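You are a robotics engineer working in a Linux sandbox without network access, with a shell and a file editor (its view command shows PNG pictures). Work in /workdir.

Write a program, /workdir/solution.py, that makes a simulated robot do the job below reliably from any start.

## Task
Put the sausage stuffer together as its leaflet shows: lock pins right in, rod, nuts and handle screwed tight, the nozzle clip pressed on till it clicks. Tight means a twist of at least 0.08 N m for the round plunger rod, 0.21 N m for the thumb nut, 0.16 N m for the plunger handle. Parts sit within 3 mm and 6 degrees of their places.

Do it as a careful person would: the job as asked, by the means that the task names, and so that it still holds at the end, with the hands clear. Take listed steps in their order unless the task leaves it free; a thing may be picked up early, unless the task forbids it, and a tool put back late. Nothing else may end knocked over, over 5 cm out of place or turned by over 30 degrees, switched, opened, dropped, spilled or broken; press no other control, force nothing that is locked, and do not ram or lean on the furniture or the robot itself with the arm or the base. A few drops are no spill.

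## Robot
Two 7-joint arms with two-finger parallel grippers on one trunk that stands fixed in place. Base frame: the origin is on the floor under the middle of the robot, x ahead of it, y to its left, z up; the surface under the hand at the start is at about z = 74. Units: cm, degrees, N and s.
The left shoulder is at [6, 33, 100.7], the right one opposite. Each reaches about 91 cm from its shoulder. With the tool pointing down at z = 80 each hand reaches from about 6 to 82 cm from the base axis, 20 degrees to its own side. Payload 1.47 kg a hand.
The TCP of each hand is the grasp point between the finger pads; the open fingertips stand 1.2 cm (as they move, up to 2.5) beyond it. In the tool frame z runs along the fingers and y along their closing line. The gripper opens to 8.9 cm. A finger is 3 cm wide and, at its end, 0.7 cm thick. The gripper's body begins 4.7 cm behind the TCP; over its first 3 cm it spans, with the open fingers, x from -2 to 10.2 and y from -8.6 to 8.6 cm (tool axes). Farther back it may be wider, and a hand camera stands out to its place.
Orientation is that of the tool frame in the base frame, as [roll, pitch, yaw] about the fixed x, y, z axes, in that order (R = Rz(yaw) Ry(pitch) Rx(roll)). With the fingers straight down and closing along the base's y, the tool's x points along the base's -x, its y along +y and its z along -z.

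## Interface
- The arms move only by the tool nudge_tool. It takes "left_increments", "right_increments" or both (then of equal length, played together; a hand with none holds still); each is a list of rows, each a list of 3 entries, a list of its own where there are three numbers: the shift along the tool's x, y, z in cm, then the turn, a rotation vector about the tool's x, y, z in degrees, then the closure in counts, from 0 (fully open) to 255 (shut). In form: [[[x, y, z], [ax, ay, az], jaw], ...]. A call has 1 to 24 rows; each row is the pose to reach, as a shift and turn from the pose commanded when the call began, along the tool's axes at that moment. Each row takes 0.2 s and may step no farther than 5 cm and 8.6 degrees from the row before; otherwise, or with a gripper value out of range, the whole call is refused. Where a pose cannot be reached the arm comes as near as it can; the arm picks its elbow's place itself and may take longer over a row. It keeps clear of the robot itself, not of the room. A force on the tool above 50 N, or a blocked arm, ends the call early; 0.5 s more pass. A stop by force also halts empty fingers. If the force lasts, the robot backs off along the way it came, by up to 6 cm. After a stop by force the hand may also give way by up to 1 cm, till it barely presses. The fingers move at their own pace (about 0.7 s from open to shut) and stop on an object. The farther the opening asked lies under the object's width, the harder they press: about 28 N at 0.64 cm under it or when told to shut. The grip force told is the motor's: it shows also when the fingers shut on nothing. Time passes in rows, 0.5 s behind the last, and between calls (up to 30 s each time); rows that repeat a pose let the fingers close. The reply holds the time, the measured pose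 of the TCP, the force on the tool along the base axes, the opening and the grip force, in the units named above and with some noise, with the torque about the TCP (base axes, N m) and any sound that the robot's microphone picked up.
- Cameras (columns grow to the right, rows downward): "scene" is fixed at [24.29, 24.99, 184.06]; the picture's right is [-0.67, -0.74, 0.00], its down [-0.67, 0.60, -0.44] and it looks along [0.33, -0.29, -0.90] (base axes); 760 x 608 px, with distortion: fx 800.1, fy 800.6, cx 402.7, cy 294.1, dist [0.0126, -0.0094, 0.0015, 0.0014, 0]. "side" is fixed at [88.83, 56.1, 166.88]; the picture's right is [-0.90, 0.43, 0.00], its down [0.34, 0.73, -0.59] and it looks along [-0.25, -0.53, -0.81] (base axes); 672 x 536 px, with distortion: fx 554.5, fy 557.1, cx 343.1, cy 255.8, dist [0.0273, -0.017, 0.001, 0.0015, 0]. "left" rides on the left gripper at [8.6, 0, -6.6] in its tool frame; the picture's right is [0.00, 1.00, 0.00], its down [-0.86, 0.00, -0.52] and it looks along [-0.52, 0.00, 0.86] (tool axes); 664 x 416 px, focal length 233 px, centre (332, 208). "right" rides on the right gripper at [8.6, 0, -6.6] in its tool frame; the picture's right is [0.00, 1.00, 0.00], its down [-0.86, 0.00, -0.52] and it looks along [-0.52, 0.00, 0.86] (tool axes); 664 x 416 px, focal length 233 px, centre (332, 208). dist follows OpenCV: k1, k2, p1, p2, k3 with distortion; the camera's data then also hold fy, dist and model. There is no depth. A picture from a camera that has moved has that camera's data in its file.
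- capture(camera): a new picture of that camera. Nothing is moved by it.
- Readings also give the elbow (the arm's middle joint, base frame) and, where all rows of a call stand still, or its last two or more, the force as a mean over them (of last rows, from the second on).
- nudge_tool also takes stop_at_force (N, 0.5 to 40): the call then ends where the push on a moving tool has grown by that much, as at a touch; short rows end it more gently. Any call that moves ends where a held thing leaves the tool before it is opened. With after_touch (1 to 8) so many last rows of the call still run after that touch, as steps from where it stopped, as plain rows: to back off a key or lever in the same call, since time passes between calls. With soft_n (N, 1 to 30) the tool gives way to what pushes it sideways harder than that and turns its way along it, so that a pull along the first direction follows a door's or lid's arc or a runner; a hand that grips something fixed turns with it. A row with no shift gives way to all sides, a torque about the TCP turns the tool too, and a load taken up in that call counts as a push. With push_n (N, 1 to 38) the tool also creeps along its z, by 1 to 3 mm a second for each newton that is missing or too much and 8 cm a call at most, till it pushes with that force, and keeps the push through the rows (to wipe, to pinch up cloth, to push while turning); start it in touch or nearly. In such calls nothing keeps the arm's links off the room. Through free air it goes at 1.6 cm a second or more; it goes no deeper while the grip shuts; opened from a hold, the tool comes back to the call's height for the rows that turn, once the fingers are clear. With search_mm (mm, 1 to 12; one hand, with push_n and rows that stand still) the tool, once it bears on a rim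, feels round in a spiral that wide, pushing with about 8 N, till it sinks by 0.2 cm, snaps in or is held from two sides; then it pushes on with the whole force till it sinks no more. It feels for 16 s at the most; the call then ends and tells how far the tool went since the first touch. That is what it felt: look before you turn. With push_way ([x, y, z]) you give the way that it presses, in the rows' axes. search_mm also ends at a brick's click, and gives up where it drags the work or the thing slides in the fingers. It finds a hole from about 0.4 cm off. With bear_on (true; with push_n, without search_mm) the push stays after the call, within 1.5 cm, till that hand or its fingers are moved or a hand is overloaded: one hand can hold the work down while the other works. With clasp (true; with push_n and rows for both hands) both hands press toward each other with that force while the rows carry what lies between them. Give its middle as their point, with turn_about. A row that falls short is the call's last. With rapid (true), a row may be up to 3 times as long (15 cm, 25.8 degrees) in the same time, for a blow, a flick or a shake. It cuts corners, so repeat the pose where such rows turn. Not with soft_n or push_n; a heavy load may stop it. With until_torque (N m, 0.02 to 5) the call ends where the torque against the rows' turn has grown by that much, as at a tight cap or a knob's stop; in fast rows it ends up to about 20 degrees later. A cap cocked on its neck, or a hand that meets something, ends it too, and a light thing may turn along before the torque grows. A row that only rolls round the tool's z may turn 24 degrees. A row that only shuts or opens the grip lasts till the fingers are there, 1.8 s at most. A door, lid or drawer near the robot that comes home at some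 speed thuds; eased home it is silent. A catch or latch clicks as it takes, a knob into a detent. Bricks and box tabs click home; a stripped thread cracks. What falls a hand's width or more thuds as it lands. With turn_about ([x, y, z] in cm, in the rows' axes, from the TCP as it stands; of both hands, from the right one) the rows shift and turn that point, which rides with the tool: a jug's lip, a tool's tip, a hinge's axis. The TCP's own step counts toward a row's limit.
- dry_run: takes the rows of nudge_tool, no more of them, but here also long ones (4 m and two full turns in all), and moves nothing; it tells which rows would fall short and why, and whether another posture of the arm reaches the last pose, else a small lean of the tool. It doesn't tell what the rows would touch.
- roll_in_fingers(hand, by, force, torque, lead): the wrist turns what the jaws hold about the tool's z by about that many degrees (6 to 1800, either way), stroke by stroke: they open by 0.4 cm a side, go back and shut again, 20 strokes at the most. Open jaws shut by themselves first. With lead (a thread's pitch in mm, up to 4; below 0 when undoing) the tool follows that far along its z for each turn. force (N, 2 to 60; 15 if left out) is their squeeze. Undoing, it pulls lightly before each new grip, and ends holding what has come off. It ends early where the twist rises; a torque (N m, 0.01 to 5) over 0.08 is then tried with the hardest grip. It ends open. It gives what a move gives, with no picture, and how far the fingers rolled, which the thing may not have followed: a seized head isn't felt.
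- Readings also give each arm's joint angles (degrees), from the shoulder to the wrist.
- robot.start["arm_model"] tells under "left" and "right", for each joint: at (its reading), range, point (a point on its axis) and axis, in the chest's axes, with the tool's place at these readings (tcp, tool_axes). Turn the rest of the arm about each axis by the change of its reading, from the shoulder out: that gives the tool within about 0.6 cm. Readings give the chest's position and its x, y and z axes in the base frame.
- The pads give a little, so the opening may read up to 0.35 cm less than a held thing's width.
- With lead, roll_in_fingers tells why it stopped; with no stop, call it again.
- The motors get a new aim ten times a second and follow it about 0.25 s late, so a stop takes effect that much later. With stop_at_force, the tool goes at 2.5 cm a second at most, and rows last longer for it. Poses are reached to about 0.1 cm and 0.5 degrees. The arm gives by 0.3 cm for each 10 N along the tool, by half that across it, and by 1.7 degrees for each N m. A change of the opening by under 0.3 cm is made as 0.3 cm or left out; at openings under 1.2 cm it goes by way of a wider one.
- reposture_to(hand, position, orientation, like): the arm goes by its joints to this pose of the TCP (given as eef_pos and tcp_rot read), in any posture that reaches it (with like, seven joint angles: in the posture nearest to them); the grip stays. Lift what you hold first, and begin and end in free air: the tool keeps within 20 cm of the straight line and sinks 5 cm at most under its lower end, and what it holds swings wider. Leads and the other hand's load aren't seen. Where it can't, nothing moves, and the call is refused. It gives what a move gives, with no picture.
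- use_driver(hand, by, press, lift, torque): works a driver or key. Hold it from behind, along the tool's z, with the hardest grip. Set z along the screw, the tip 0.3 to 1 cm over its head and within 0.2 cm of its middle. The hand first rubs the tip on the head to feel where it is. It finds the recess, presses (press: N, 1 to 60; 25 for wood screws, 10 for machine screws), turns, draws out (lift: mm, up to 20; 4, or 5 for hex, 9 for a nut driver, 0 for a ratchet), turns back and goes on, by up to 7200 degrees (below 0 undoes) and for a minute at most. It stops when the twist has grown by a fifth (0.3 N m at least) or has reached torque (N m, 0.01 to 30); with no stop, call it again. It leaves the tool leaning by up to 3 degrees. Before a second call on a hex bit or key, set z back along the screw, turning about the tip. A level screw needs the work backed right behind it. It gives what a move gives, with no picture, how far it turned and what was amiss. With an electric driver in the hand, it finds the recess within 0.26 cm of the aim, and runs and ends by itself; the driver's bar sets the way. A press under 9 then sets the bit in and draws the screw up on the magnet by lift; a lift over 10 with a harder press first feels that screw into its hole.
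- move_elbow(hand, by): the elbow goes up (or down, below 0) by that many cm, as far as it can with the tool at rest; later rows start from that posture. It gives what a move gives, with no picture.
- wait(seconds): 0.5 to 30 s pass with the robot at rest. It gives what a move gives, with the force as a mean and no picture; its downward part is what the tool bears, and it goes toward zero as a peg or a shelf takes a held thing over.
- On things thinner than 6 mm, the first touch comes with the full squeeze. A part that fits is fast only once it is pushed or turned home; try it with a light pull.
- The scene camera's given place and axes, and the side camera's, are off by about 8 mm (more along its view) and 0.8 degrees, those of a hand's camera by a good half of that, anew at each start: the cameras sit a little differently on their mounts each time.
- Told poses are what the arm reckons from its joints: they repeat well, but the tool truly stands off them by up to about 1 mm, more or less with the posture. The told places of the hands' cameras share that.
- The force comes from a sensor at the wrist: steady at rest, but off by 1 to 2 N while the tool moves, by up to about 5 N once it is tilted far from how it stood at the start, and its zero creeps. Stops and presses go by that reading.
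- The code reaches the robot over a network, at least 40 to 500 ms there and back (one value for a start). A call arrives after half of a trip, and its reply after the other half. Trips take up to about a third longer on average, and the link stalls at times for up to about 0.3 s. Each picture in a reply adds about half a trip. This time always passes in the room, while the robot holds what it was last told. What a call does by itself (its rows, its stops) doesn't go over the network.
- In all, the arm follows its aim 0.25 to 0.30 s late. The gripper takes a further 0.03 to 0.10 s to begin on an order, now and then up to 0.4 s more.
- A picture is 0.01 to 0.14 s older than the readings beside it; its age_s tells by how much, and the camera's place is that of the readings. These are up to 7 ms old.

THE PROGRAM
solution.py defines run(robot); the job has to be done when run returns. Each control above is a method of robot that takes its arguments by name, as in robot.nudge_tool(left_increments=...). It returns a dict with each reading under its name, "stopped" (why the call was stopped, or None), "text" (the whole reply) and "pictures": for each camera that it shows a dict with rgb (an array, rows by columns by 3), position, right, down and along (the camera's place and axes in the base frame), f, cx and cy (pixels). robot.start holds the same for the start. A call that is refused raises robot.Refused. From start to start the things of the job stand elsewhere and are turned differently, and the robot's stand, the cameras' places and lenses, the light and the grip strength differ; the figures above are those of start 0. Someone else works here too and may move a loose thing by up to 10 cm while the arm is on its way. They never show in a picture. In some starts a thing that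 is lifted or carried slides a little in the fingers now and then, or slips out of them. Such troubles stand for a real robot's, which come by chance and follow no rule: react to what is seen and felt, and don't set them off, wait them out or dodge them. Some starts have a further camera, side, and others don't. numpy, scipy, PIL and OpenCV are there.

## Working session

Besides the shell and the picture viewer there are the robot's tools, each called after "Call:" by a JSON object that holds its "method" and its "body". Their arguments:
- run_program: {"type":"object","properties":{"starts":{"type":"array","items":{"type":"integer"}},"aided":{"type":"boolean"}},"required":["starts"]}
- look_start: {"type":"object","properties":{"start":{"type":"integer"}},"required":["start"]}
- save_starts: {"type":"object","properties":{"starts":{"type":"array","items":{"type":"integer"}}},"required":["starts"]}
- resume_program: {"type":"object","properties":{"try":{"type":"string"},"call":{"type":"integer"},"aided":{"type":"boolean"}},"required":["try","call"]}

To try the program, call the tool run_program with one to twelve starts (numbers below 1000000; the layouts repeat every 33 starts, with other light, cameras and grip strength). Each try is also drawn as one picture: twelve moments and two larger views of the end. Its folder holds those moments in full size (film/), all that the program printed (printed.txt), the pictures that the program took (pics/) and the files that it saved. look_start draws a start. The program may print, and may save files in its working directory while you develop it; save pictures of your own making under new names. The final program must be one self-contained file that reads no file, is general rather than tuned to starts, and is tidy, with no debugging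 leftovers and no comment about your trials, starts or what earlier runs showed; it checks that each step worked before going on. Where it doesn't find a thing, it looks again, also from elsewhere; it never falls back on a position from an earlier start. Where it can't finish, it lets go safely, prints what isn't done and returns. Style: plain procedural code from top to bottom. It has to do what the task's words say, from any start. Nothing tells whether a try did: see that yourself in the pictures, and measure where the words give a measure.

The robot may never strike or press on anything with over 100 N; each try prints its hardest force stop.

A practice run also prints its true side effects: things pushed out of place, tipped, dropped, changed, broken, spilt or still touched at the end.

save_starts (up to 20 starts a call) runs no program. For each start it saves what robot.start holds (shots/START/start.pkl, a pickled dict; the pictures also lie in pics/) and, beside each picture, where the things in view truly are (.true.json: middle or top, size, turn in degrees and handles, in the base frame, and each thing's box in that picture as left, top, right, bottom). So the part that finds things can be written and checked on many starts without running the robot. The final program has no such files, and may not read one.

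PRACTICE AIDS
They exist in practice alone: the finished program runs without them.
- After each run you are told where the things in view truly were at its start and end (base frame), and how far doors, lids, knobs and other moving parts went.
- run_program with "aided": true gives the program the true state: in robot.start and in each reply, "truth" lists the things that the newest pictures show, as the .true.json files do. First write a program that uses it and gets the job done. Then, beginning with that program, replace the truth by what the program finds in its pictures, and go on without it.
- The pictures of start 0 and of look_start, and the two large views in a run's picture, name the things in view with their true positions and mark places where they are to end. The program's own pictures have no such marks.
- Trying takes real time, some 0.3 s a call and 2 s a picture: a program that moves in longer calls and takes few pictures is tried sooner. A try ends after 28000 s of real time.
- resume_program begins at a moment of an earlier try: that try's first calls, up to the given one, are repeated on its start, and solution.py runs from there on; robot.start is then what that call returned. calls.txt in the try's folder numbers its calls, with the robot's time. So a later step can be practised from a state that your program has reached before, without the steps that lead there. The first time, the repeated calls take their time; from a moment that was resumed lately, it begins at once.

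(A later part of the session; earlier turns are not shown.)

```bash
cd /workdir; cat src/00_head.py src/10_geom.py src/20_parts.py src/25_arm.py
```

```text
"""Assemble the sausage stuffer in the order of its leaflet.

Every part is described by a few boxes and tubes. The hand cameras find the parts by
fitting these shapes to the edges in their pictures, and the same shapes keep the
hands and arms clear of things. Units: cm, degrees, N. Poses are 4 x 4 matrices.
"""
import contextlib
import functools
import itertools

import cv2
import numpy as np
from scipy.spatial.transform import Rotation

HANDS = ("left", "right")
OTHER = {"left": "right", "right": "left"}
X, Y, Z = np.eye(3)


# ---------------------------------------------------------------- poses

def shift(x=0.0, y=0.0, z=0.0):
    pose = np.eye(4)
    pose[:3, 3] = x, y, z
    return pose


def turn(x=0.0, y=0.0, z=0.0):
    """The pose that turns by a rotation vector."""
    pose = np.eye(4)
    angle = np.sqrt(x * x + y * y + z * z)
    if angle > 1e-9:
        cross = np.array([[0, -z, y], [z, 0, -x], [-y, x, 0]]) / angle
        angle = np.radians(angle)
        pose[:3, :3] += np.sin(angle) * cross + (1 - np.cos(angle)) * cross @ cross
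    return pose


def inverse(pose):
    back = np.eye(4)
    back[:3, :3] = pose[:3, :3].T
    back[:3, 3] = -pose[:3, :3].T @ pose[:3, 3]
    return back


def apply(pose, points):
    return np.asarray(points, float) @ pose[:3, :3].T + pose[:3, 3]


def stepped(pose, step):
    """A pose after a shift and a turn, six numbers along its own axes."""
    return pose @ shift(*step[:3]) @ turn(*step[3:])


def step_between(start, end):
    change = inverse(start) @ end
    return np.r_[change[:3, 3], Rotation.from_matrix(change[:3, :3]).as_rotvec(degrees=True)]


def apart(one, two):
    """How far two poses differ; twelve degrees count as one centimetre."""
    return np.linalg.norm(step_between(one, two) / (1, 1, 1, 12, 12, 12))


def unit(vectors):
    vectors = np.asarray(vectors, float)
    return vectors / (np.linalg.norm(vectors, axis=-1, keepdims=True) + 1e-12)


def aimed(place, z, x):
    """The pose at a place whose z axis is given and whose x axis is as near to x as can be."""
    pose = shift(*place)
    y = unit(np.cross(z, x))
    pose[:3, :3] = np.c_[np.cross(y, unit(z)), y, unit(z)]
    return pose


def heading(vector):
    return np.degrees(np.arctan2(vector[1], vector[0]))


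def levelled(pose, height):
    return shift(*pose[:2, 3], height) @ turn(z=heading(pose[:3, 0]))


def wrapped(angle, period=360.0):
    return (angle + period / 2) % period - period / 2


def ramp(values, zero, one):
    return np.clip((values - zero) / (one - zero), 0, 1)


def angle_between(one, two):
    return np.degrees(np.arccos(np.clip(unit(one) @ unit(two), -1, 1)))


# ---------------------------------------------------------------- shapes
# A shape holds points on its edges and the solids it is made of. An edge point is a row of
# place, tangent, the normals of its two faces, the radius of its rounding, and its colour.
# A solid is a row of its inverse pose, half sizes, outer radius and bore radius.

STEEL, RED, YELLOW, BLUE, BLACK, WHITE = range(6)
EDGE_STEP = 0.3


def edge_rows(place, tangent, first, second, radius, colour):
    rows = np.zeros((len(place), 14))
    rows[:, 0:3], rows[:, 3:6], rows[:, 6:9], rows[:, 9:12] = place, tangent, first, second
    rows[:, 12], rows[:, 13] = radius, colour
    return rows


def straight_edge(start, end, first, second, radius, colour):
    start, end = np.array(start, float), np.array(end, float)
    count = max(2, int(np.linalg.norm(end - start) / EDGE_STEP))
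    share = (np.arange(count)[:, None] + 0.5) / count
    radius = np.interp(share[:, 0], (0, 1), np.broadcast_to(radius, 2))
    return edge_rows(start + share * (end - start), unit(end - start), first, second, radius, colour)


def round_edge(radius, height, first, second, colour):
    """A circle about z between two faces whose normals rise from the outward direction by these angles."""
    count = max(14, int(2 * np.pi * radius / EDGE_STEP))
    angle = np.arange(count) * 2 * np.pi / count
    out = np.c_[np.cos(angle), np.sin(angle), np.zeros(count)]
    normals = [np.cos(rise) * out + np.sin(rise) * Z for rise in np.radians([first, second])]
    return edge_rows(radius * out + height * Z, np.cross(Z, out), *normals, 0, colour)


def shape(edges, middle=None, half=None, radius=99.0, bore=0.0):
    solids = np.zeros((0, 17))
    if half is not None:
        solids = np.r_[shift(*-np.array(middle, float))[:3].ravel(), half, radius, bore][None]
    return {"edges": np.vstack(edges) if edges else np.zeros((0, 14)), "solids": solids}


def box(xs, ys, zs, colour=None, bevel=0.0):
    """A box between these limits. Without a colour it only takes up room."""
    limits = np.sort(np.array([xs, ys, zs], float))
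    middle, half = limits.mean(1), np.diff(limits)[:, 0] / 2
    edges = []
    for along, one, two in itertools.product(range(3) if colour is not None else (), (-1, 1), (-1, 1)):
        axes = np.roll(np.eye(3), -along, 0) * [[1], [one], [two]]
        corner, reach = middle + (axes[1] + axes[2]) * (half - bevel), axes[0] * (half - bevel)
        edges.append(straight_edge(corner - reach, corner + reach, axes[1], axes[2], bevel, colour))
    return shape(edges, middle, half - 0.3 * bevel)


def tube(radius, low, high, colour=None, bore=0.0, top=None, chamfer=0.0):
    """A cylinder about z; with top, a cone that ends at that radius."""
    top, neck = radius if top is None else top, high - chamfer
    edges = []
    if colour is not None:
        edges = [round_edge(radius, low, 0, -90, colour), round_edge(top, neck, 0, 45 if chamfer else 90, colour),
                 straight_edge(low * Z, neck * Z, 0, 0, (radius, top), colour), straight_edge(neck * Z, low * Z, 0, 0, (top, radius), colour)]
        edges += [round_edge(top - chamfer, high, 45, 90, colour)] if chamfer else []
        edges += [round_edge(bore, low, 180, -90, colour), round_edge(bore, high, 180, 90, colour)] if bore else []
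    least = min(radius, top)
    body = shape(edges, (low + neck) / 2 * Z, (least, least, (neck - low) / 2), least, bore)
    return joined(body, tube(top - chamfer, neck - chamfer, high, bore=bore)) if chamfer else body


def hexagon(flats, low, high, colour):
    """A six-sided prism about z with two corners on the y axis."""
    edges = []
    for angle in range(0, 360, 60):
        spin, side = turn(z=angle), flats / 2 / np.sqrt(3)
        face, next_face = spin[:3, 0], turn(z=angle + 60)[:3, 0]
        a, b, c, d = apply(spin, [(flats / 2, y, z) for z in (low, high) for y in (-side, side)])
        edges += [straight_edge(a, b, face, (0, 0, -1), 0, colour), straight_edge(c, d, face, (0, 0, 1), 0, colour),
                  straight_edge(b, d, face, next_face, 0, colour)]
    return shape(edges, (0, 0, (low + high) / 2), (flats / 2, flats / 2, (high - low) / 2), flats / 2)


def spot(radius, height=0.0, face=1):
    """The rim of a hole or a round mark on a face that looks along face * z."""
    return shape([round_edge(radius, height, 90 * face, 90 * face, STEEL)])


def patch(xs, ys, height):
    """The rim of a square hole or a label on a face that looks along z."""
    corners = [(xs[i], ys[j], height) for i, j in ((0, 0), (1, 0), (1, 1), (0, 1))]
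    return shape([straight_edge(corners[k - 1], corners[k], (0, 0, 1), (0, 0, 1), 0, STEEL) for k in range(4)])


def moved_solids(solids, pose):
    solids = solids.copy()
    solids[:, :12] = (solids[:, :12].reshape(-1, 3, 4) @ inverse(pose)).reshape(-1, 12)
    return solids


def moved(model, pose):
    edges = model["edges"].copy()
    edges[:, :12] = (edges[:, :12].reshape(-1, 4, 3) @ pose[:3, :3].T).reshape(-1, 12)
    edges[:, :3] += pose[:3, 3]
    return {"edges": edges, "solids": moved_solids(model["solids"], pose)}


def joined(*models):
    return {key: np.vstack([model[key] for model in models]) for key in ("edges", "solids")}


def into_solids(solids, points):
    frames = solids[:, :12].reshape(-1, 3, 4)
    return frames[:, :, :3] @ np.asarray(points, float).T + frames[:, :, 3:]


def distances(solids, points):
    """How far each solid is from each point; below zero where the point is inside."""
    local = into_solids(solids, points)
    radial = np.hypot(local[:, 0], local[:, 1])
    x, y, z = (np.abs(local) - solids[:, 12:15, None]).transpose(1, 0, 2)
    is_tube, bore = solids[:, 15, None] < 99, np.where(solids[:, 16, None] > 0, solids[:, 16, None], -99)
    x, y = np.where(is_tube, np.maximum(radial - solids[:, 15, None], bore - radial), x), np.where(is_tube, -99, y)
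    return np.sqrt(np.maximum(x, 0) ** 2 + np.maximum(y, 0) ** 2 + np.maximum(z, 0) ** 2) + np.minimum(np.maximum(np.maximum(x, y), z), 0)


def gap(solids, balls):
    """The least room, up to 4 cm, between the solids and balls given as rows of centre and radius."""
    middle = balls[:, :3].mean(0)
    size = (np.linalg.norm(balls[:, :3] - middle, axis=1) + balls[:, 3]).max()
    near = solids[distances(solids, [middle])[:, 0] < size + 4]
    return (distances(near, balls[:, :3]) - balls[:, 3]).min(initial=4.0)


def hidden(solids, eye, points, margin=0.04, beyond=1.0):
    """Which sight lines from the eye to the points pass through a solid."""
    if not len(solids) or not len(points):
        return np.zeros(len(points), bool)
    start = into_solids(solids, [eye])
    way = into_solids(solids, points) - start + 1e-9
    half = solids[:, 12:15, None] - margin
    one, two = (-half - start) / way, (half - start) / way
    enter = np.maximum(np.minimum(one, two).max(1), 0)
    leave = np.minimum(np.maximum(one, two).min(1), beyond)
    flat = way[:, 0] ** 2 + way[:, 1] ** 2
    middle = -(start[:, 0] * way[:, 0] + start[:, 1] * way[:, 1]) / flat
    miss = start[:, 0] ** 2 + start[:, 1] ** 2 - middle ** 2 * flat
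    outer = np.sqrt(np.maximum((solids[:, 15, None] - margin) ** 2 - miss, 0) / flat)
    inner = np.sqrt(np.maximum((solids[:, 16, None] + margin) ** 2 - miss, 0) / flat)
    enter, leave = np.maximum(enter, middle - outer), np.minimum(leave, middle + outer)
    in_bore = (solids[:, 16, None] > 0) & (enter > middle - inner) & (leave < middle + inner)
    return ((enter < leave) & ~in_bore).any(0)


# ---------------------------------------------------------------- the kit
# Each part's axes lie as the base's do once it is fitted: z up, x away from the nozzle.

BENCH = 74.0
FORWARD, BACKWARD = turn(y=90), turn(y=-90)
SIDES = (1, -1)


def both_sides(model):
    return joined(model, moved(model, turn(z=180)))


def base_shape():
    pieces = [box((-6.6, 6.6), (-10.8, 10.8), (0.24, 1.5), RED, 0.55), box((-6.6, 6.6), (-10.8, 10.8), (0, 1.0)),
              tube(4.7, 1.5, 6.0, RED), tube(4.0, 6.0, 7.4, STEEL, chamfer=0.21), spot(1.07, 7.4),
              patch((-6.1, -4.46), (-9.12, -4.08), 1.5), box((-5.0, -4.0), (-2.39, 2.39), (1.5, 5.7), RED),
              moved(spot(0.86, 5.0), shift(z=3.8) @ BACKWARD)]
    socket = joined(box((-1.2, 1.2), (-1.2, 1.2), (1.5, 4.8), RED), patch((-0.73, 0.73), (-0.73, 0.73), 4.8),
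                    moved(spot(0.31, 1.2), shift(z=3.6) @ BACKWARD))
    for side in SIDES:
        pieces += [moved(socket, shift(y=8.2 * side)), box((-6.0, -5.52), (1.25 * side, 2.39 * side), (1.5, 5.7), RED),
                   box((-5.52, -5.0), (1.9 * side, 2.39 * side), (1.5, 5.7), RED)]
    return joined(*pieces)


def leaflet_shape():
    """A leaning board on a flat foot. Only its lower edges stand out from what is behind it."""
    board = moved(box((0, 0.3), (-21.5, 21.5), (0, 30.7), WHITE), shift(z=0.2) @ turn(y=31))
    return joined(dict(board, edges=board["edges"][board["edges"][:, 2] < 7]), box((0, 18), (-21.5, 21.5), (0, 0.3)), box((9, 18), (-20, 20), (0, 13)))


def handle_shape():
    """A bar on a hub and two feet. The edges where these meet are black on black, and so are left out."""
    model = joined(box((-1.02, 1.02), (-4.75, 4.75), (1.42, 3.14), BLACK, 0.4), tube(1.08, 0, 1.42, BLACK), spot(0.31, 0, -1),
                   both_sides(box((-1.0, 1.0), (2.87, 4.75), (0, 1.42), BLACK, 0.48)))
    edges = model["edges"]
    return dict(model, edges=edges[(abs(edges[:, 2] - 1.42) > 0.55) | (abs(edges[:, 5]) > 0.5)])


def rack_shape():
    cup = joined(box((-1.37, 1.37), (-1.37, 1.37), (0.8, 4.0), STEEL), patch((-0.84, 0.84), (-0.84, 0.84), 4.0))
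    return joined(box((-3.44, 3.44), (-7.45, 7.45), (0, 0.8), STEEL), *(moved(cup, shift(y=y)) for y in (-5, 0, 5)))


SHAPES = {
    "base": base_shape(),
    "gasket": tube(4.72, 0, 0.58, YELLOW, bore=4.09),
    "piston": joined(tube(3.96, 0.05, 0.98, WHITE), tube(3.25, 0.98, 2.0, WHITE, chamfer=0.17), tube(1.2, 2.0, 3.37, WHITE),
                     tube(0.25, 3.37, 4.55, STEEL)),
    "seal": tube(4.0, 0, 0.78, BLUE, bore=3.33),
    "rod": joined(tube(0.7, 0, 11.4, STEEL), tube(0.25, 11.4, 12.7, STEEL)),
    "barrel": tube(4.35, 0, 10.0, STEEL, bore=4.07),
    "post": joined(box((-0.7, 0.7), (-0.7, 0.7), (0, 16.45), STEEL), tube(0.4, 16.45, 19.05, STEEL, chamfer=0.1),
                   both_sides(moved(spot(0.3, 0.7), shift(z=2.1) @ BACKWARD))),
    "pin": moved(joined(hexagon(1.63, 0, 2.0, YELLOW), tube(0.2, 2.0, 5.0, STEEL)), FORWARD),
    "crossbar": joined(box((-1.6, 1.6), (-9.8, 9.8), (0, 1.38), RED, 0.06), spot(0.8, 1.38),
                       both_sides(moved(spot(0.5, 1.38), shift(y=8.2)))),
    "nut": joined(tube(1.47, 0.55, 1.77, BLACK), tube(0.94, 0, 0.55, BLACK), spot(0.41, 1.77), spot(0.41, 0, -1)),
    "handle": handle_shape(),
    "nozzle": moved(joined(tube(1.8, 0, 0.42, WHITE), tube(1.18, 0.42, 9.22, WHITE, top=0.835), spot(0.65, 9.22)), BACKWARD),
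    "clip": joined(box((-0.69, 0.69), (-2.95, 2.95), (0, 1.38), BLACK, 0.14), both_sides(box((-0.66, 0.66), (2.49, 2.95), (-1.39, 0), BLACK))),
    "rack": rack_shape(),
    "leaflet": leaflet_shape(),
    "unknown": joined(box((28, 100), (-54, 54), (0, 22)), box((74, 100), (-35, 35), (0, 32))),
    "missing": tube(14, -30, 0),
    "rails": both_sides(box((1.3, 2.1), (-11.0, 11.0), (0, 1.2))),
    "cradle": joined(box((-7.7, 0.3), (-2.0, 2.0), (0, 0.6)), *(box((x - 0.4, x + 0.4), (-1.8, 1.8), (0, 2.6)) for x in (-1.1, -6.9))),
}
IN_RACK = {"post 1": shift(0, 5, 0.8), "rod": shift(0, 0, 0.8), "post 2": shift(0, -5, 0.8)}
SHAPES["full_rack"] = joined(SHAPES["rack"], *(moved(SHAPES[name.split()[0]], pose) for name, pose in IN_RACK.items()))

SEATS = {
    "base": np.eye(4), "gasket": shift(z=6.0), "piston": shift(z=7.4), "seal": shift(z=8.4), "rod": shift(z=10.8), "barrel": shift(z=6.58),
    "post 1": shift(0, 8.2, 1.5), "post 2": shift(0, -8.2, 1.5), "pin 1": shift(-3.2, 8.2, 3.6), "pin 2": shift(-3.2, -8.2, 3.6),
    "crossbar": shift(z=17.95), "nut 1": shift(0, 8.2, 19.33), "nut 2": shift(0, -8.2, 19.33), "handle": shift(z=22.2),
    "nozzle": shift(-5.05, 0, 3.8), "clip": shift(-5.48, 0, 5.76),
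}

STEPS = ("gasket", "piston", "seal", "rod", "barrel", "post 2", "post 1", "pin 1", "pin 2", "crossbar", "nut 1", "nut 2", "handle", "nozzle", "clip")

ROUND = [turn(z=angle) for angle in range(0, 360, 15)]
TWO_WAYS = [np.eye(4), turn(z=180)]
SYMMETRIES = {"gasket": ROUND, "piston": ROUND, "seal": ROUND, "rod": ROUND, "barrel": ROUND, "nut": ROUND, "base": ROUND,
              "post": TWO_WAYS, "crossbar": TWO_WAYS, "handle": TWO_WAYS, "clip": TWO_WAYS, "full_rack": TWO_WAYS,
              "pin": [turn(x=angle) for angle in range(0, 360, 60)], "nozzle": [turn(x=angle) for angle in range(0, 360, 30)]}

# The ways in which a part can lie on the bench, as rotation vectors, the handiest first.
RESTS = {"rod": [(0, 90, 0), (0, 0, 0)], "post": [(0, 90, 0), (90, 0, 0), (0, 0, 0)], "nozzle": [(0, -6, 0), (0, 90, 0)],
         "handle": [(0, 0, 0), (0, 90, 0), (0, 180, 0)], "clip": [(0, 90, 0), (0, 0, 0), (0, 180, 0)],
         "nut": [(0, 0, 0), (0, 90, 0), (0, 180, 0)], "barrel": [(0, 0, 0), (0, 90, 0)], "crossbar": [(0, 0, 0), (0, 90, 0)],
         "piston": [(0, 0, 0), (0, 143, 0)]}


def kind_of(name):
    return name.split()[0]


def shape_of(name):
    return SHAPES[kind_of(name)]


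def middle_of(name):
    edges = shape_of(name)["edges"][:, :3]
    return (edges.min(0) + edges.max(0)) / 2


def resting(name, pose):
    """The pose of a part that is turned so and lies on the bench with its middle over the origin."""
    middle = apply(pose, middle_of(name))
    return shift(-middle[0], -middle[1], BENCH - apply(pose, part_skin(kind_of(name))[:, :3])[:, 2].min()) @ pose


def rests_of(name):
    return [resting(name, turn(*angles)) for angles in RESTS.get(kind_of(name), [(0, 0, 0)])]


# ---------------------------------------------------------------- the arms

SHOULDERS = {"left": np.array([6.0, 33.0, 100.7]), "right": np.array([6.0, -33.0, 100.7])}
SIGNS = {"left": np.array([-1, 1, -1, 1, -1, 1, -1]), "right": np.ones(7)}
LOWEST, HIGHEST = np.array([-175, -116, -175, -3, -175, -95, -175]), np.array([175, 118, 175, 181, 175, 178, 175])
UPPER_ARM, FOREARM, WRIST, FLANGE = np.array([(5.25, 0, 29.3), (-7.75, 0, 34.25), (-7.6, 0, 9.7), (0, 0, 14.97)])
ELBOW_BALLS = np.array([(0, 0, 0, 6.5), (0, -8, 0, 5), (-3.5, -4.5, 5, 5), (-7.75, -1, 10, 5.2), (-7.75, 0, 15, 5), (-7.75, 0, 20, 4.8)])
WRIST_BALLS = np.array([(0, -3.5, -10, 4.4), (0, -6, -5, 4.2), (0, -6, 0, 4.5), (0, 0, 0, 6)])
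WIDEST = 8.88
DOWN = turn(y=180)
ROOM = {}        # the y of the wall on the right, and the solids of that wall, the bench and the robot's trunk


def set_wall(y):
    solids = joined(box((15, 140), (-120, 120), (40, BENCH)), box((36, 140), (y - 30, y), (40, 200)), box((-30, 14), (-14, 14), (40, 150)))["solids"]
    ROOM.update(wall=y, solids=solids)


def about_y(angles):
    return Rotation.from_rotvec(np.outer(angles, (0, 1, 0)), degrees=True).as_matrix()


def about_z(angles):
    return Rotation.from_rotvec(np.outer(angles, (0, 0, 1)), degrees=True).as_matrix()


def forward(hand, postures):
    """For rows of joint angles: the tool's poses, and balls that cover the arm from the elbow to the wrist."""
    q = (np.atleast_2d(postures) * SIGNS[hand]).T
    axes = about_z(q[0]) @ about_y(q[1]) @ about_z(q[2])
    elbows = SHOULDERS[hand] + axes @ UPPER_ARM
    axes = axes @ about_y(q[3])
    wrists = elbows + axes @ FOREARM
    mirror = (1, SIGNS[hand][0], 1)
    near = elbows[:, :, None] + axes @ (ELBOW_BALLS[:, :3] * mirror).T
    axes = axes @ about_z(q[4])
    far = wrists[:, :, None] + axes @ (WRIST_BALLS[:, :3] * mirror).T
    balls = np.tile(np.vstack([ELBOW_BALLS, WRIST_BALLS]), (len(axes), 1, 1))
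    balls[:, :, :3] = np.dstack([near, far]).transpose(0, 2, 1)
    axes = axes @ about_y(q[5])
    tools = np.tile(np.eye(4), (len(axes), 1, 1))
    tools[:, :3, 3], tools[:, :3, :3] = wrists + axes @ (WRIST + FLANGE), axes @ about_z(q[6] + 180)
    return tools, balls


def wall_room(hand, postures):
    """How far the arm stays from the wall on the right."""
    balls = forward(hand, postures)[1]
    return (balls[:, :, 1] - balls[:, :, 3]).min(1) - ROOM["wall"]


def spare_reach(hand, tool):
    """How much farther the arm could stretch at this pose of the tool."""
    x, y, z = apply(inverse(tool), SHOULDERS[hand])
    return np.linalg.norm(UPPER_ARM) + np.linalg.norm(FOREARM) - np.hypot(z + WRIST[2] + FLANGE[2], np.hypot(x, y) + WRIST[0])


def postures_for(hand, tool):
    """Rows of joint angles that give this pose, one set for each angle of the last joint."""
    last = np.tile(np.arange(-172.0, 173, 2), 2)
    branch = np.repeat((1, -1), len(last) // 2)
    palm = tool[:3, :3] @ about_z(180 - last)
    wrist = tool[:3, 3] - SHOULDERS[hand] - palm @ (WRIST + FLANGE)
    upper, fore = np.linalg.norm(UPPER_ARM), np.linalg.norm(FOREARM)
    cosine = ((wrist ** 2).sum(1) - upper ** 2 - fore ** 2) / (2 * upper * fore)
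    bend = np.degrees(np.arccos(np.clip(cosine, -1, 1))) + angle_between(UPPER_ARM, FOREARM)
    local = about_y(-bend) @ UPPER_ARM + FOREARM
    hinge = palm[:, :, 1]
    level = wrist - hinge * (wrist * hinge).sum(1, keepdims=True)
    along = local[:, 2] / np.linalg.norm(level, axis=1)
    fine = (abs(cosine) < 1) & (abs(along) < 1)
    if not fine.any():
        return np.zeros((0, 7))
    last, branch, palm, wrist, bend, local, hinge, level, along = (
        values[fine] for values in (last, branch, palm, wrist, bend, local, hinge, level, along))
    z = along[:, None] * unit(level) + (branch * np.sqrt(1 - along ** 2))[:, None] * np.cross(hinge, unit(level))
    x = (wrist - local[:, 2:] * z) / local[:, :1]
    elbow = np.stack([x, np.cross(z, x), z], axis=2)
    top, end = elbow @ about_y(-bend), elbow.transpose(0, 2, 1) @ palm
    rest = np.c_[bend, np.degrees([np.arctan2(-end[:, 0, 1], end[:, 1, 1]), np.arctan2(-end[:, 2, 0], end[:, 2, 2])]).T, last]
    rows = np.vstack([np.c_[np.degrees([np.arctan2(s * top[:, 1, 2], s * top[:, 0, 2]), s * np.arccos(np.clip(top[:, 2, 2], -1, 1)),
                                        np.arctan2(s * top[:, 2, 1], -s * top[:, 2, 0])]).T, rest] for s in SIDES]) * SIGNS[hand]
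    return rows[((rows > LOWEST + 3) & (rows < HIGHEST - 3)).all(1)]


def strain(hand, postures):
    """How awkward postures are: twisted, near a joint's stop, nearly straight or near the wall."""
    margin = np.minimum(postures - LOWEST, HIGHEST - postures)
    beside = wall_room(hand, postures) if len(postures) else np.zeros(0)
    twist = (postures[:, 2] / 45) ** 2 + (postures[:, 0] / 110) ** 2 + (postures[:, 4] / 110) ** 2
    stops = (2 * ramp(margin, 30, 5) ** 2 + 5 * ramp(margin, 14, 3) ** 2).sum(1)
    return twist + stops + 3 * ramp(postures[:, 3], 60, 25) ** 2 + np.where(beside < 2, np.inf, 3 * ramp(beside, 6, 2) ** 2)


def fingertip(width):
    """How far the fingertips stand beyond the TCP."""
    return np.sqrt(5.5 ** 2 - (width / 2 - 0.9) ** 2) - 3.0


def pad_shape(width):
    y, tip = width / 2, fingertip(width)
    return both_sides(joined(box((-1.5, 1.5), (y, y + 0.7), (tip - 4, tip)), box((-0.8, 0.8), (y + 0.6, y + 1.3), (tip - 4, tip - 0.9))))


def linkage_shape(width):
    y, tip = width / 2, fingertip(width)
    return both_sides(joined(box((-1.45, 1.45), (y + 0.2, y + 1.9), (tip - 5.2, tip - 3.8)), box((-1.2, 1.2), (y, y + 3.4), (tip - 7, tip - 5.2)),
                             box((-0.7, 0.7), (y + 2, y + 5.2), (tip - 8.6, tip - 6.3))))


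HOUSING = joined(box((-2.4, 2.9), (-5.1, 5.1), (-8.2, -4.85)), box((-3.7, 3.5), (-5.1, 5.1), (-15, -8.2)),
                 box((-5.6, -3.2), (-1.7, 1.7), (-11.8, -8.2)))
CAMERA = joined(box((7.1, 10.6), (-1.2, 1.2), (-9.9, -6.7)), box((3.5, 7.5), (-0.5, 0.5), (-12.6, -9.2)))


def skin(model, step, margin=0.0):
    """Balls all over a shape's surface, as rows of centre and radius."""
    points = []
    for solid in model["solids"]:
        xs, ys, zs = (np.linspace(-half, half, int(2 * half / step) + 2) for half in solid[12:15])
        if solid[15] < 99:
            angles = np.linspace(0, 2 * np.pi, int(6 * solid[15] / step) + 4, endpoint=False)
            grid = np.array([(solid[15] * np.cos(angle), solid[15] * np.sin(angle), z) for angle in angles for z in zs])
        else:
            grid = np.array(list(itertools.product(xs, ys, zs)))
            grid = grid[(abs(grid) > solid[12:15] - 1e-6).any(1)]
        points.append(apply(inverse(solid[:12].reshape(3, 4)), grid))
    points = np.vstack(points)
    return np.c_[points, np.full(len(points), margin)]


HOUSING_SKIN = np.vstack([skin(HOUSING, 2.1, 0.6), skin(CAMERA, 1.8, 0.5), [(0, 0, z, 5.5) for z in (-18, -22, -26)]])


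@functools.lru_cache(maxsize=None)
def finger_skin(width):
    return np.vstack([skin(pad_shape(width), 0.9), skin(linkage_shape(width), 1.5, 0.3)])


@functools.lru_cache(maxsize=None)
def linkage_skin(width):
    return np.vstack([skin(linkage_shape(width), 4, 0.3), skin(joined(HOUSING, CAMERA), 9, 0.6)])


@functools.lru_cache(maxsize=None)
def part_skin(kind):
    return skin(SHAPES[kind], 1.0)


def placed(balls, pose):
    return np.c_[apply(pose, balls[:, :3]), balls[:, 3]]
```

```bash
cd /workdir; cat src/30_vision.py src/40_motion.py
```

```text
# ---------------------------------------------------------------- pictures
# A view holds a hand camera's picture, the tool's pose and the opening when it was taken.

MOUNT = shift(8.62, 0, -6.6) @ turn(y=-31.1) @ turn(z=90)
mounts = {hand: MOUNT for hand in HANDS}
wood_tints = {}


def tints(rgb):
    """Red over green, green over blue and brightness, all as logarithms."""
    logs = np.log(cv2.GaussianBlur(rgb.astype(np.float32), (0, 0), 0.6) + 6)
    return logs[..., 0] - logs[..., 1], logs[..., 1] - logs[..., 2], logs[..., 1]


def learn_wood(hand, picture):
    """The bench fills most of the first picture; all colours are judged against it."""
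    warm, yellow, _ = (plane[40:230, 130:530].ravel() for plane in tints(picture["rgb"]))
    tint = np.median(warm), np.median(yellow)
    for width in (0.15, 0.1, 0.06):
        near = np.hypot(warm - tint[0], yellow - tint[1]) < width
        tint = np.median(warm[near]), np.median(yellow[near])
    wood_tints[hand] = tint


def colour_maps(hand, rgb):
    """For each colour of the kit, how much each pixel looks like it."""
    warm, yellow, light = tints(rgb)
    warm, yellow = warm - wood_tints[hand][0], yellow - wood_tints[hand][1]
    wood = (np.hypot(warm, yellow) < 0.11).astype(np.float32)
    level = np.median(light[wood > 0]) if wood.sum() > 500 else np.percentile(light, 70)
    total, weight = (cv2.resize(cv2.GaussianBlur(cv2.resize(plane, (42, 26), interpolation=cv2.INTER_AREA), (0, 0), 3),
                                wood.shape[::-1]) for plane in (wood * light, wood))
    light = light - (total + 0.05 * level) / (weight + 0.05)
    red = ramp(warm, 0.15, 0.55) * ramp(yellow, 0.4, 0.15)
    blue = ramp(-warm - yellow, 0.7, 1.2)
    black = ramp(-light - yellow, 0.6, 1.3) * ramp(warm, 0.3, 0.12) * (1 - blue)
    white = ramp(-yellow, 0.1, 0.26) * ramp(light, -0.35, 0.05) * ramp(warm, 0.15, 0) * (1 - blue)
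    return np.dstack([0 * red, red, ramp(yellow, 0.15, 0.65), blue, black, white]).astype(np.float32)


def make_view(hand, picture, tool, width):
    rgb = cv2.GaussianBlur(picture["rgb"].astype(np.float32), (0, 0), 0.5)
    shades = np.dstack([rgb.mean(2), 1.6 * (rgb[..., 0] - rgb[..., 1]), 1.6 * (rgb[..., 1] - rgb[..., 2])])
    return {"hand": hand, "tool": tool, "width": width, "shades": shades, "colours": colour_maps(hand, picture["rgb"]),
            "f": picture["f"], "centre": np.array([picture["cx"], picture["cy"]]) - 0.5}


def camera_of(view):
    return view["tool"] @ mounts[view["hand"]]


def pixels_of(view, seen):
    """The pixels of points that are given in the camera's axes."""
    return view["centre"] + view["f"] * seen[..., :2] / np.maximum(seen[..., 2:], 0.1)


def sample(image, pixels):
    flat = pixels.reshape(len(pixels), -1, 2).astype(np.float32)
    values = cv2.remap(image, flat, None, cv2.INTER_LINEAR, borderMode=cv2.BORDER_REPLICATE)
    return values.reshape(pixels.shape[:-1] + image.shape[2:])


def outline(view, model, pose, others, camera=None, thin=1):
    """The model's edge points that the camera can see, with their outward normals in the picture."""
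    into_camera = inverse(camera_of(view) if camera is None else camera) @ pose
    eye = inverse(into_camera)[:3, 3]
    edges = model["edges"][::thin]
    sight = unit(eye - edges[:, :3])
    first, second = (edges[:, 6:9] * sight).sum(1), (edges[:, 9:12] * sight).sum(1)
    smooth = ~edges[:, 6:12].any(1)
    rim = smooth | ((first > 0) != (second > 0))
    keep = rim | ((np.minimum(first, second) > 0.15) & (edges[:, 12] < 0.12))
    edges, sight, rim, smooth = edges[keep], sight[keep], rim[keep], smooth[keep]
    faces = edges[:, 6:9] + edges[:, 9:12]
    out = unit(np.cross(edges[:, 3:6], sight))
    out[(out * faces).sum(1) < 0] *= -1
    square = np.cross(edges[:, 3:6], np.cross(eye - edges[:, :3], edges[:, 3:6]))
    lean = np.minimum(edges[:, 12:13] / np.linalg.norm(square, axis=1, keepdims=True), 0.99)
    out = np.sqrt(1 - lean ** 2) * out + lean * unit(square)
    points = edges[:, :3] + edges[:, 12:13] * np.where(rim[:, None], out, unit(faces))
    seen = apply(into_camera, points)
    pixels = pixels_of(view, seen)
    along = pixels_of(view, apply(into_camera, points + 0.01 * edges[:, 3:6])) - pixels
    normals = unit(along[:, ::-1] * (1, -1))
    normals[(normals * (pixels_of(view, apply(into_camera, points + 0.01 * out)) - pixels)).sum(1) < 0] *= -1
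    keep = (seen[:, 2] > 1) & (pixels > 4).all(1) & (pixels < np.array(view["shades"].shape[1::-1]) - 5).all(1)
    keep &= np.linalg.norm(np.cross(edges[:, 3:6], sight), axis=1) > 0.25
    keep[keep] = ~hidden(model["solids"], eye, points[keep] + 0.03 * sight[keep])
    keep[keep] = ~hidden(moved_solids(others, inverse(pose)), eye, points[keep] + 0.2 * sight[keep], margin=-0.03)
    free = rim.copy()
    free[keep] &= ~hidden(model["solids"], eye, points[keep] + 0.12 * out[keep], beyond=3)
    return {"points": points[keep], "pixels": pixels[keep], "normals": normals[keep], "free": free[keep],
            "colour": np.where(free, edges[:, 13], STEEL)[keep].astype(int)}


def match_edges(view, edge, reach):
    """For each edge point, where along its normal the picture has an edge, and how clear that is."""
    offsets = np.arange(-reach - 2, reach + 2.1, 0.5)
    across = edge["normals"][:, None, ::-1] * (1, -1)
    line = edge["pixels"][:, None] + offsets[:, None] * edge["normals"][:, None]
    shades = sum(sample(view["shades"], line + side * across) for side in (-1.2, 0, 1.2)) / 3
    slope = np.linalg.norm(shades[:, 2:] - shades[:, :-2], axis=2)
    peak = (slope[:, 3:-3] >= slope[:, 2:-4]) & (slope[:, 3:-3] > slope[:, 4:-2])
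    sharp = slope[:, 3:-3] - 0.35 * (slope[:, :-6] + slope[:, 6:])
    clear = np.maximum(sharp, 0) / (shades[:, 4:-4, 0] + 12)
    clear = clear / (clear + 0.06)
    for colour in set(edge["colour"]) - {STEEL}:
        rows = edge["colour"] == colour
        likeness = sample(np.ascontiguousarray(view["colours"][..., colour]), line[rows])
        clear[rows] *= 0.3 + 0.9 * np.clip(likeness[:, :-8] - likeness[:, 8:], -0.2, 0.8)
    best = (peak * clear * np.exp(-0.5 * (offsets[4:-4] / reach) ** 2)).argmax(1)
    rows = np.arange(len(best))
    before, at, after = (slope[rows, best + k] for k in (2, 3, 4))
    fine = np.clip(0.25 * (after - before) / np.maximum(2 * at - before - after, 1e-6), -0.25, 0.25)
    return offsets[4:-4][best] + fine, (peak * clear)[rows, best]


def fit(scenes, spread, reaches, first=0.0):
    """Find the numbers that bring modelled edges onto the pictured ones.

    scenes(numbers) lists (view, camera, model, pose, other solids); the numbers are expected
    within their spread of zero. Returns them, the share of edges met, and their count.
    """
    spread = np.asarray(spread, float)
    numbers, share, count = first + np.zeros(len(spread)), 0.0, 0
    for reach in reaches:
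        now = scenes(numbers)
        nudged = [scenes(numbers + 1e-3 * row) for row in np.eye(len(spread))]
        slopes, misses, weights = [], [], []
        for index, (view, camera, model, pose, others) in enumerate(now):
            edge = outline(view, model, pose, others, camera)
            if len(edge["points"]) < 4:
                continue
            miss, clear = match_edges(view, edge, reach)
            moves = [pixels_of(view, apply(inverse(scene[index][1]) @ scene[index][3], edge["points"])) - edge["pixels"]
                     for scene in nudged]
            slopes.append((np.array(moves) * edge["normals"]).sum(2).T / 1e-3)
            misses.append(miss)
            weights.append(clear ** 2)
        if not slopes:
            return numbers, 0.0, 0
        slopes, misses, weights = np.vstack(slopes), np.hstack(misses), np.hstack(weights)
        step = np.zeros(len(spread))
        for scale in np.linspace(reach, max(0.5, reach / 5), 5):
            trust = weights / (1 + ((misses - slopes @ step) / scale) ** 2) ** 2
            step = np.linalg.solve((slopes.T * trust) @ slopes + np.diag(spread ** -2), slopes.T @ (trust * misses) - numbers / spread ** 2)
        numbers = numbers + step
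        count = len(misses)
        share = np.sum(ramp(np.sqrt(weights), 0.15, 0.5) * ramp(abs(misses - slopes @ step), 1.6, 0.8)) / max(count, 24)
    return numbers, share, count


# ---------------------------------------------------------------- what is known, and moving about

link = {}        # the robot and its time
sounds = []      # what the microphone has picked up
arms = {}        # for each hand its latest readings and the pose that it was told to hold
places = {}      # the pose of each thing that lies or stands somewhere
held = {}        # for each hand with a part in it, the part's name and its pose in the tool's frame
lost = {}        # for each part whose place is not known, where it was last
fitted = []      # the parts that are on the base
tried = []       # the grips that have been tried in this step, so that another one is preferred next
dead_ends = []   # the parts and hands that found no way to a seat, so that the other hand is preferred next
CHANCE = np.random.default_rng(0)


class Trouble(Exception):
    """A step did not go as planned."""


def take_readings(reply):
    link["time"] = reply["t"]
    for hand in HANDS:
        pose = shift(*reply[hand + "_eef_pos"])
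        pose[:3, :3] = Rotation.from_euler("xyz", reply[hand + "_tcp_rot"], degrees=True).as_matrix()
        arms.setdefault(hand, {"aim": pose, "jaw": 0, "crept": False}).update(
            pose=pose, joints=np.array(reply[hand + "_joint angles"]), width=reply[hand + "_grip_width"],
            squeeze=reply[hand + "_grip_force"], force=np.array(reply[hand + "_wrist_force"]), torque=np.array(reply[hand + "_torque"]))


def order(control, **arguments):
    reply = getattr(link["robot"], control)(**arguments)
    take_readings(reply)
    sounds.append(str(reply.get("heard", "")))
    return reply


def note_lost(name, pose):
    lost[name] = apply(pose, middle_of(name))
    if name != "base":
        places.pop(name, None)


def check_loads():
    """Notice a part that has slipped out of the fingers."""
    for hand, (name, grip) in list(held.items()):
        if arms[hand]["jaw"] == 255 and arms[hand]["width"] < 0.5 * arms[hand]["gripped"]:
            del held[hand]
            note_lost(name, arms[hand]["pose"] @ grip)
            raise Trouble(f"the {name} slipped out of the fingers")


def nudge(hand, steps, **options):
    """Play rows of six numbers each, counted from the pose that the hand was told to hold."""
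    arm = arms[hand]
    rows = [[[float(value) for value in step[:3]], [float(value) for value in step[3:]], arm["jaw"]] for step in steps]
    reply = order("nudge_tool", **{hand + "_increments": rows}, **options)
    arm["aim"] = stepped(arm["aim"], steps[-1])
    miss = abs(step_between(arm["aim"], arm["pose"]))
    if reply["stopped"] or arm["crept"] or "push_n" in options or any("out of reach" in key for key in reply) or miss[3:].max() > 4:
        arm["aim"] = arm["pose"]
    arm["stopped"] = bool(reply["stopped"])
    arm["crept"] = "push_n" in options or (arm["crept"] and not np.any(steps))
    check_loads()
    return reply


def glide(hand, goal, pace=2.0, **options):
    """Move the tool in a straight line, by at most pace cm a row. Returns whether it got there."""
    for _ in range(12):
        step, crept = step_between(arms[hand]["aim"], goal), arms[hand]["crept"]
        count = int(max(np.linalg.norm(step[:3]) / pace, np.linalg.norm(step[3:]) / 6)) + 1
        stopped = nudge(hand, [step * row / count for row in range(1, min(count, 24) + 1)], **options)["stopped"]
        if stopped and "left the tool" not in stopped:
            return False
        if count <= 24 and not stopped and not crept:
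            break
    return np.linalg.norm(arms[hand]["pose"][:3, 3] - goal[:3, 3]) < 0.8


def set_jaws(hand, width):
    arms[hand]["jaw"] = int(np.clip(round(255 * (1 - width / WIDEST)), 0, 255))
    return nudge(hand, [np.zeros(6)])


def hand_solids(hand, tool):
    """The hand and what it holds."""
    width = arms[hand]["width"]
    load = [moved(shape_of(held[hand][0]), held[hand][1])] if hand in held else []
    return moved_solids(joined(pad_shape(width), linkage_shape(width), HOUSING, *load)["solids"], tool)


def arm_solids(hand):
    (tool,), (balls,) = forward(hand, arms[hand]["joints"])
    elbow, wrist = balls[0, :3], balls[-1, :3]
    forearm = moved(tube(7, -6, np.linalg.norm(wrist - elbow) + 6), aimed(elbow, wrist - elbow, (0, 1, 0)))
    return np.vstack([hand_solids(hand, tool), joined(forearm, moved(joined(CAMERA, tube(5.5, -30, -15)), tool))["solids"]])


def solids_of(names):
    return np.vstack([np.zeros((0, 17))] + [moved_solids(shape_of(name)["solids"], places[name]) for name in names])


def obstacles(*without):
    return np.vstack([ROOM["solids"], solids_of(name for name in places if name not in without)])


def housing_gap(solids, tool):
    """Thin things are taken as stouter than they are, so that none slips between the balls of the skin."""
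    stout = solids.copy()
    stout[:, [12, 13, 15]] = np.maximum(solids[:, [12, 13, 15]], 0.9)
    return gap(stout, placed(HOUSING_SKIN, tool))


def hand_gap(solids, tool, width):
    return min(gap(solids, placed(finger_skin(round(width, 1)), tool)), housing_gap(solids, tool))


def arm_gap(hand, posture, solids):
    """The room round the whole arm, with its load, in this posture."""
    (tool,), (balls,) = forward(hand, posture)
    load = [gap(solids, placed(part_skin(kind_of(held[hand][0])), tool @ held[hand][1]))] if hand in held else []
    return min(hand_gap(solids, tool, arms[hand]["width"]), gap(solids, balls), *load)


def best_posture(hand, tool, solids=None, like=None, onward=()):
    """The least awkward posture for a pose and for moving on from it to the onward poses, and its cost.

    With like, one that is near that posture.
    """
    postures = postures_for(hand, tool)
    costs, ways, best = strain(hand, postures), [postures], (None, np.inf)
    for further in (postures_for(hand, pose) for pose in onward):
        if not len(further):
            return best
        apart = np.linalg.norm(postures[:, None] - further, axis=2)
        ways.append(further[apart.argmin(1)])
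        costs = np.maximum(costs, strain(hand, ways[-1]) + np.where(apart.min(1) > 45, np.inf, 0))
    if like is not None:
        costs = 0.1 * costs + (((postures - like) / 30) ** 2).sum(1)
    for index in np.argsort(costs)[:60:3]:
        if costs[index] >= best[1]:
            break
        space = 4.0 if solids is None else gap(solids, np.vstack(forward(hand, [way[index] for way in ways])[1]))
        if space > 0.5 * len(onward) and costs[index] + (4 - space) / 2 < best[1]:
            best = postures[index], costs[index] + (4 - space) / 2
    return best


def raised(hand, posture, height, aside=(0, 0)):
    """A like posture with the tool higher up, drawn in as far as the arm's reach demands."""
    tool = shift(*aside, height) @ forward(hand, posture)[0][0]
    while spare_reach(hand, tool) < 2 and tool[0, 3] > 25:
        tool = shift(*unit((SHOULDERS[hand] - tool[:3, 3]) * (1, 1, 0))) @ tool
    higher = best_posture(hand, tool, like=posture)[0]
    return posture if higher is None else higher


def route_risk(hand, route, solids):
    """By how much the arm lacks the room that it should have on its way through these postures."""
    way = np.vstack([np.linspace(one, two, int(abs(two - one).max() / 2.5) + 2) for one, two in zip(route, route[1:])])
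    tools = forward(hand, way)[0]
    ends = [(0.8 * arm_gap(hand, way[end], solids), tools[end, :3, 3]) for end in (0, -1)]
    beside = wall_room(hand, way)
    if (beside < np.minimum(1.8, beside[0] - 0.05 + 0.15 * abs(way - way[0])[:, :4].max(1))).any():
        return np.inf
    risk, skip = 0.0, 0
    for posture, tool in zip(way, tools):
        skip -= 1
        if skip < 0:
            need = min(2.5, *(min(space, 1.0) + 0.12 * np.linalg.norm(tool[:3, 3] - place) for space, place in ends))
            space = arm_gap(hand, posture, solids)
            risk, skip = max(risk, need - space), int(space >= 4)
        if risk > 3:
            break
    return risk


def way_out(hand, posture, solids):
    """The posture in the open that is easiest to get to from one that is hemmed in."""
    options = [raised(hand, posture, height, reach * turn(z=angle)[:2, 0]) for height, reach in ((6, 9), (14, 7), (20, 12)) for angle in range(0, 360, 45)]
    return min(options, key=lambda option: route_risk(hand, [posture, option], solids) - 0.3 * arm_gap(hand, option, solids))


def in_the_open(hand, posture, solids):
    """A like posture well above the bench, with the most room round it."""
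    x, _, z = forward(hand, posture)[0][0, :3, 3]
    options = [raised(hand, posture, height - z, (ahead - x, 0)) for height in (100, 108, 116) for ahead in (38, 46, 54)]
    return min(options, key=lambda option: route_risk(hand, [posture, option], solids) - 0.3 * arm_gap(hand, option, solids))


def routes(hand, start, end, solids):
    """Lists of postures that lead from one to another, the simplest first."""
    yield [start, end]
    for height in (0, 7, 14):
        yield [start, raised(hand, (start + end) / 2, height), end]
    for height in (6, 12, 20, 28):
        one, two = raised(hand, start, height), raised(hand, end, height)
        yield from ([start, one, end], [start, two, end], [start, one, two, end], [start, one, raised(hand, (one + two) / 2, 8), two, end])
    one, two = way_out(hand, start, solids), way_out(hand, end, solids)
    yield from ([start, one, two, end], *([start, one, raised(hand, (one + two) / 2, height), two, end] for height in (0, 8, 16)))
    near, far = in_the_open(hand, one, solids), in_the_open(hand, two, solids)
    yield from ([start, near, far, end], [start, one, near, far, end], [start, near, far, two, end], [start, one, near, far, two, end])
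    for spread in CHANCE.normal(size=(100, 7)) * (20, 15, 25, 15, 20, 20, 10):
        for first, last in (([start, one], [two, end]), ([start, one, near], [far, two, end])):
            via = np.clip((first[-1] + last[0]) / 2 + spread, LOWEST + 8, HIGHEST - 8)
            if forward(hand, via)[0][0, 0, 3] > 28 and via[3] > 30:
                yield first + [via] + last


def swings_wide(hand, posture):
    """Whether the tool would stray from the straight line by more than the robot allows on the way to a posture."""
    way = forward(hand, np.linspace(arms[hand]["joints"], posture, 15))[0][:, :3, 3]
    return np.linalg.norm(way - np.linspace(way[0], way[-1], 15), axis=1).max() > 15 or way[:, 2].min() < way[[0, -1], 2].min() - 3.5


def repose(hand, tool, posture):
    """Go by the joints to a pose; where the robot would refuse that, in shorter stages."""
    angles = Rotation.from_matrix(tool[:3, :3]).as_euler("xyz", degrees=True)
    reply = None
    if not swings_wide(hand, posture):
        with contextlib.suppress(link["robot"].Refused):
            reply = order("reposture_to", hand=hand, position=tool[:3, 3].tolist(), orientation=angles.tolist(), like=posture.tolist())
    if reply is None and abs(posture - arms[hand]["joints"]).max() > 25:
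        middle = (posture + arms[hand]["joints"]) / 2
        repose(hand, forward(hand, middle)[0][0], middle)
        return repose(hand, tool, posture)
    blocked = reply["stopped"] if reply else not glide(hand, tool, stop_at_force=10)
    blocked = blocked or np.linalg.norm(arms[hand]["force"]) > 14
    arms[hand].update(aim=arms[hand]["pose"] if blocked else tool, crept=False)
    check_loads()
    if blocked:
        raise Trouble(f"the {hand} arm met something on its way")


def tuck_in(hand):
    """Swing the elbow away from the wall while the tool stays where it is."""
    postures = postures_for(hand, arms[hand]["pose"])
    postures = postures[wall_room(hand, postures) > 4]
    repose(hand, arms[hand]["pose"], postures[np.linalg.norm(postures - arms[hand]["joints"], axis=1).argmin()])


def travel(hand, tool, posture=None):
    """Bring the tool to a pose in free air, round whatever is in the way."""
    if wall_room(hand, arms[hand]["joints"])[0] < 1.5:
        tuck_in(hand)
    solids = np.vstack([obstacles(), arm_solids(OTHER[hand])])
    end = best_posture(hand, tool, solids, posture)[0]
    if end is None or arm_gap(hand, end, solids) < 0:
        raise Trouble(f"the {hand} arm cannot reach where it should go")
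    best = np.inf, None
    for route in routes(hand, arms[hand]["joints"], end, solids):
        best = min(best, (route_risk(hand, route, solids), route), key=lambda pair: pair[0])
        if best[0] <= 0:
            break
    if best[0] > 1.5:
        raise Trouble(f"the {hand} arm has no clear way")
    for via in best[1][1:-1]:
        repose(hand, forward(hand, via)[0][0], via)
    repose(hand, tool, end)


def rest_pose(hand):
    return shift(34, 31 if hand == "left" else -27, 104) @ turn(z=180) @ DOWN


@functools.lru_cache(maxsize=None)
def parked(hand):
    """The room that a hand takes up at rest."""
    return moved_solids(joined(box((-4, 11), (-9, 9), (-12, 2.5)), tube(7, -35, -12))["solids"], rest_pose(hand))


def make_way_for(hand):
    """Send the other arm back to its own side."""
    other = OTHER[hand]
    if np.linalg.norm(arms[other]["pose"][:3, 3] - rest_pose(other)[:3, 3]) > 2:
        travel(other, rest_pose(other))
```

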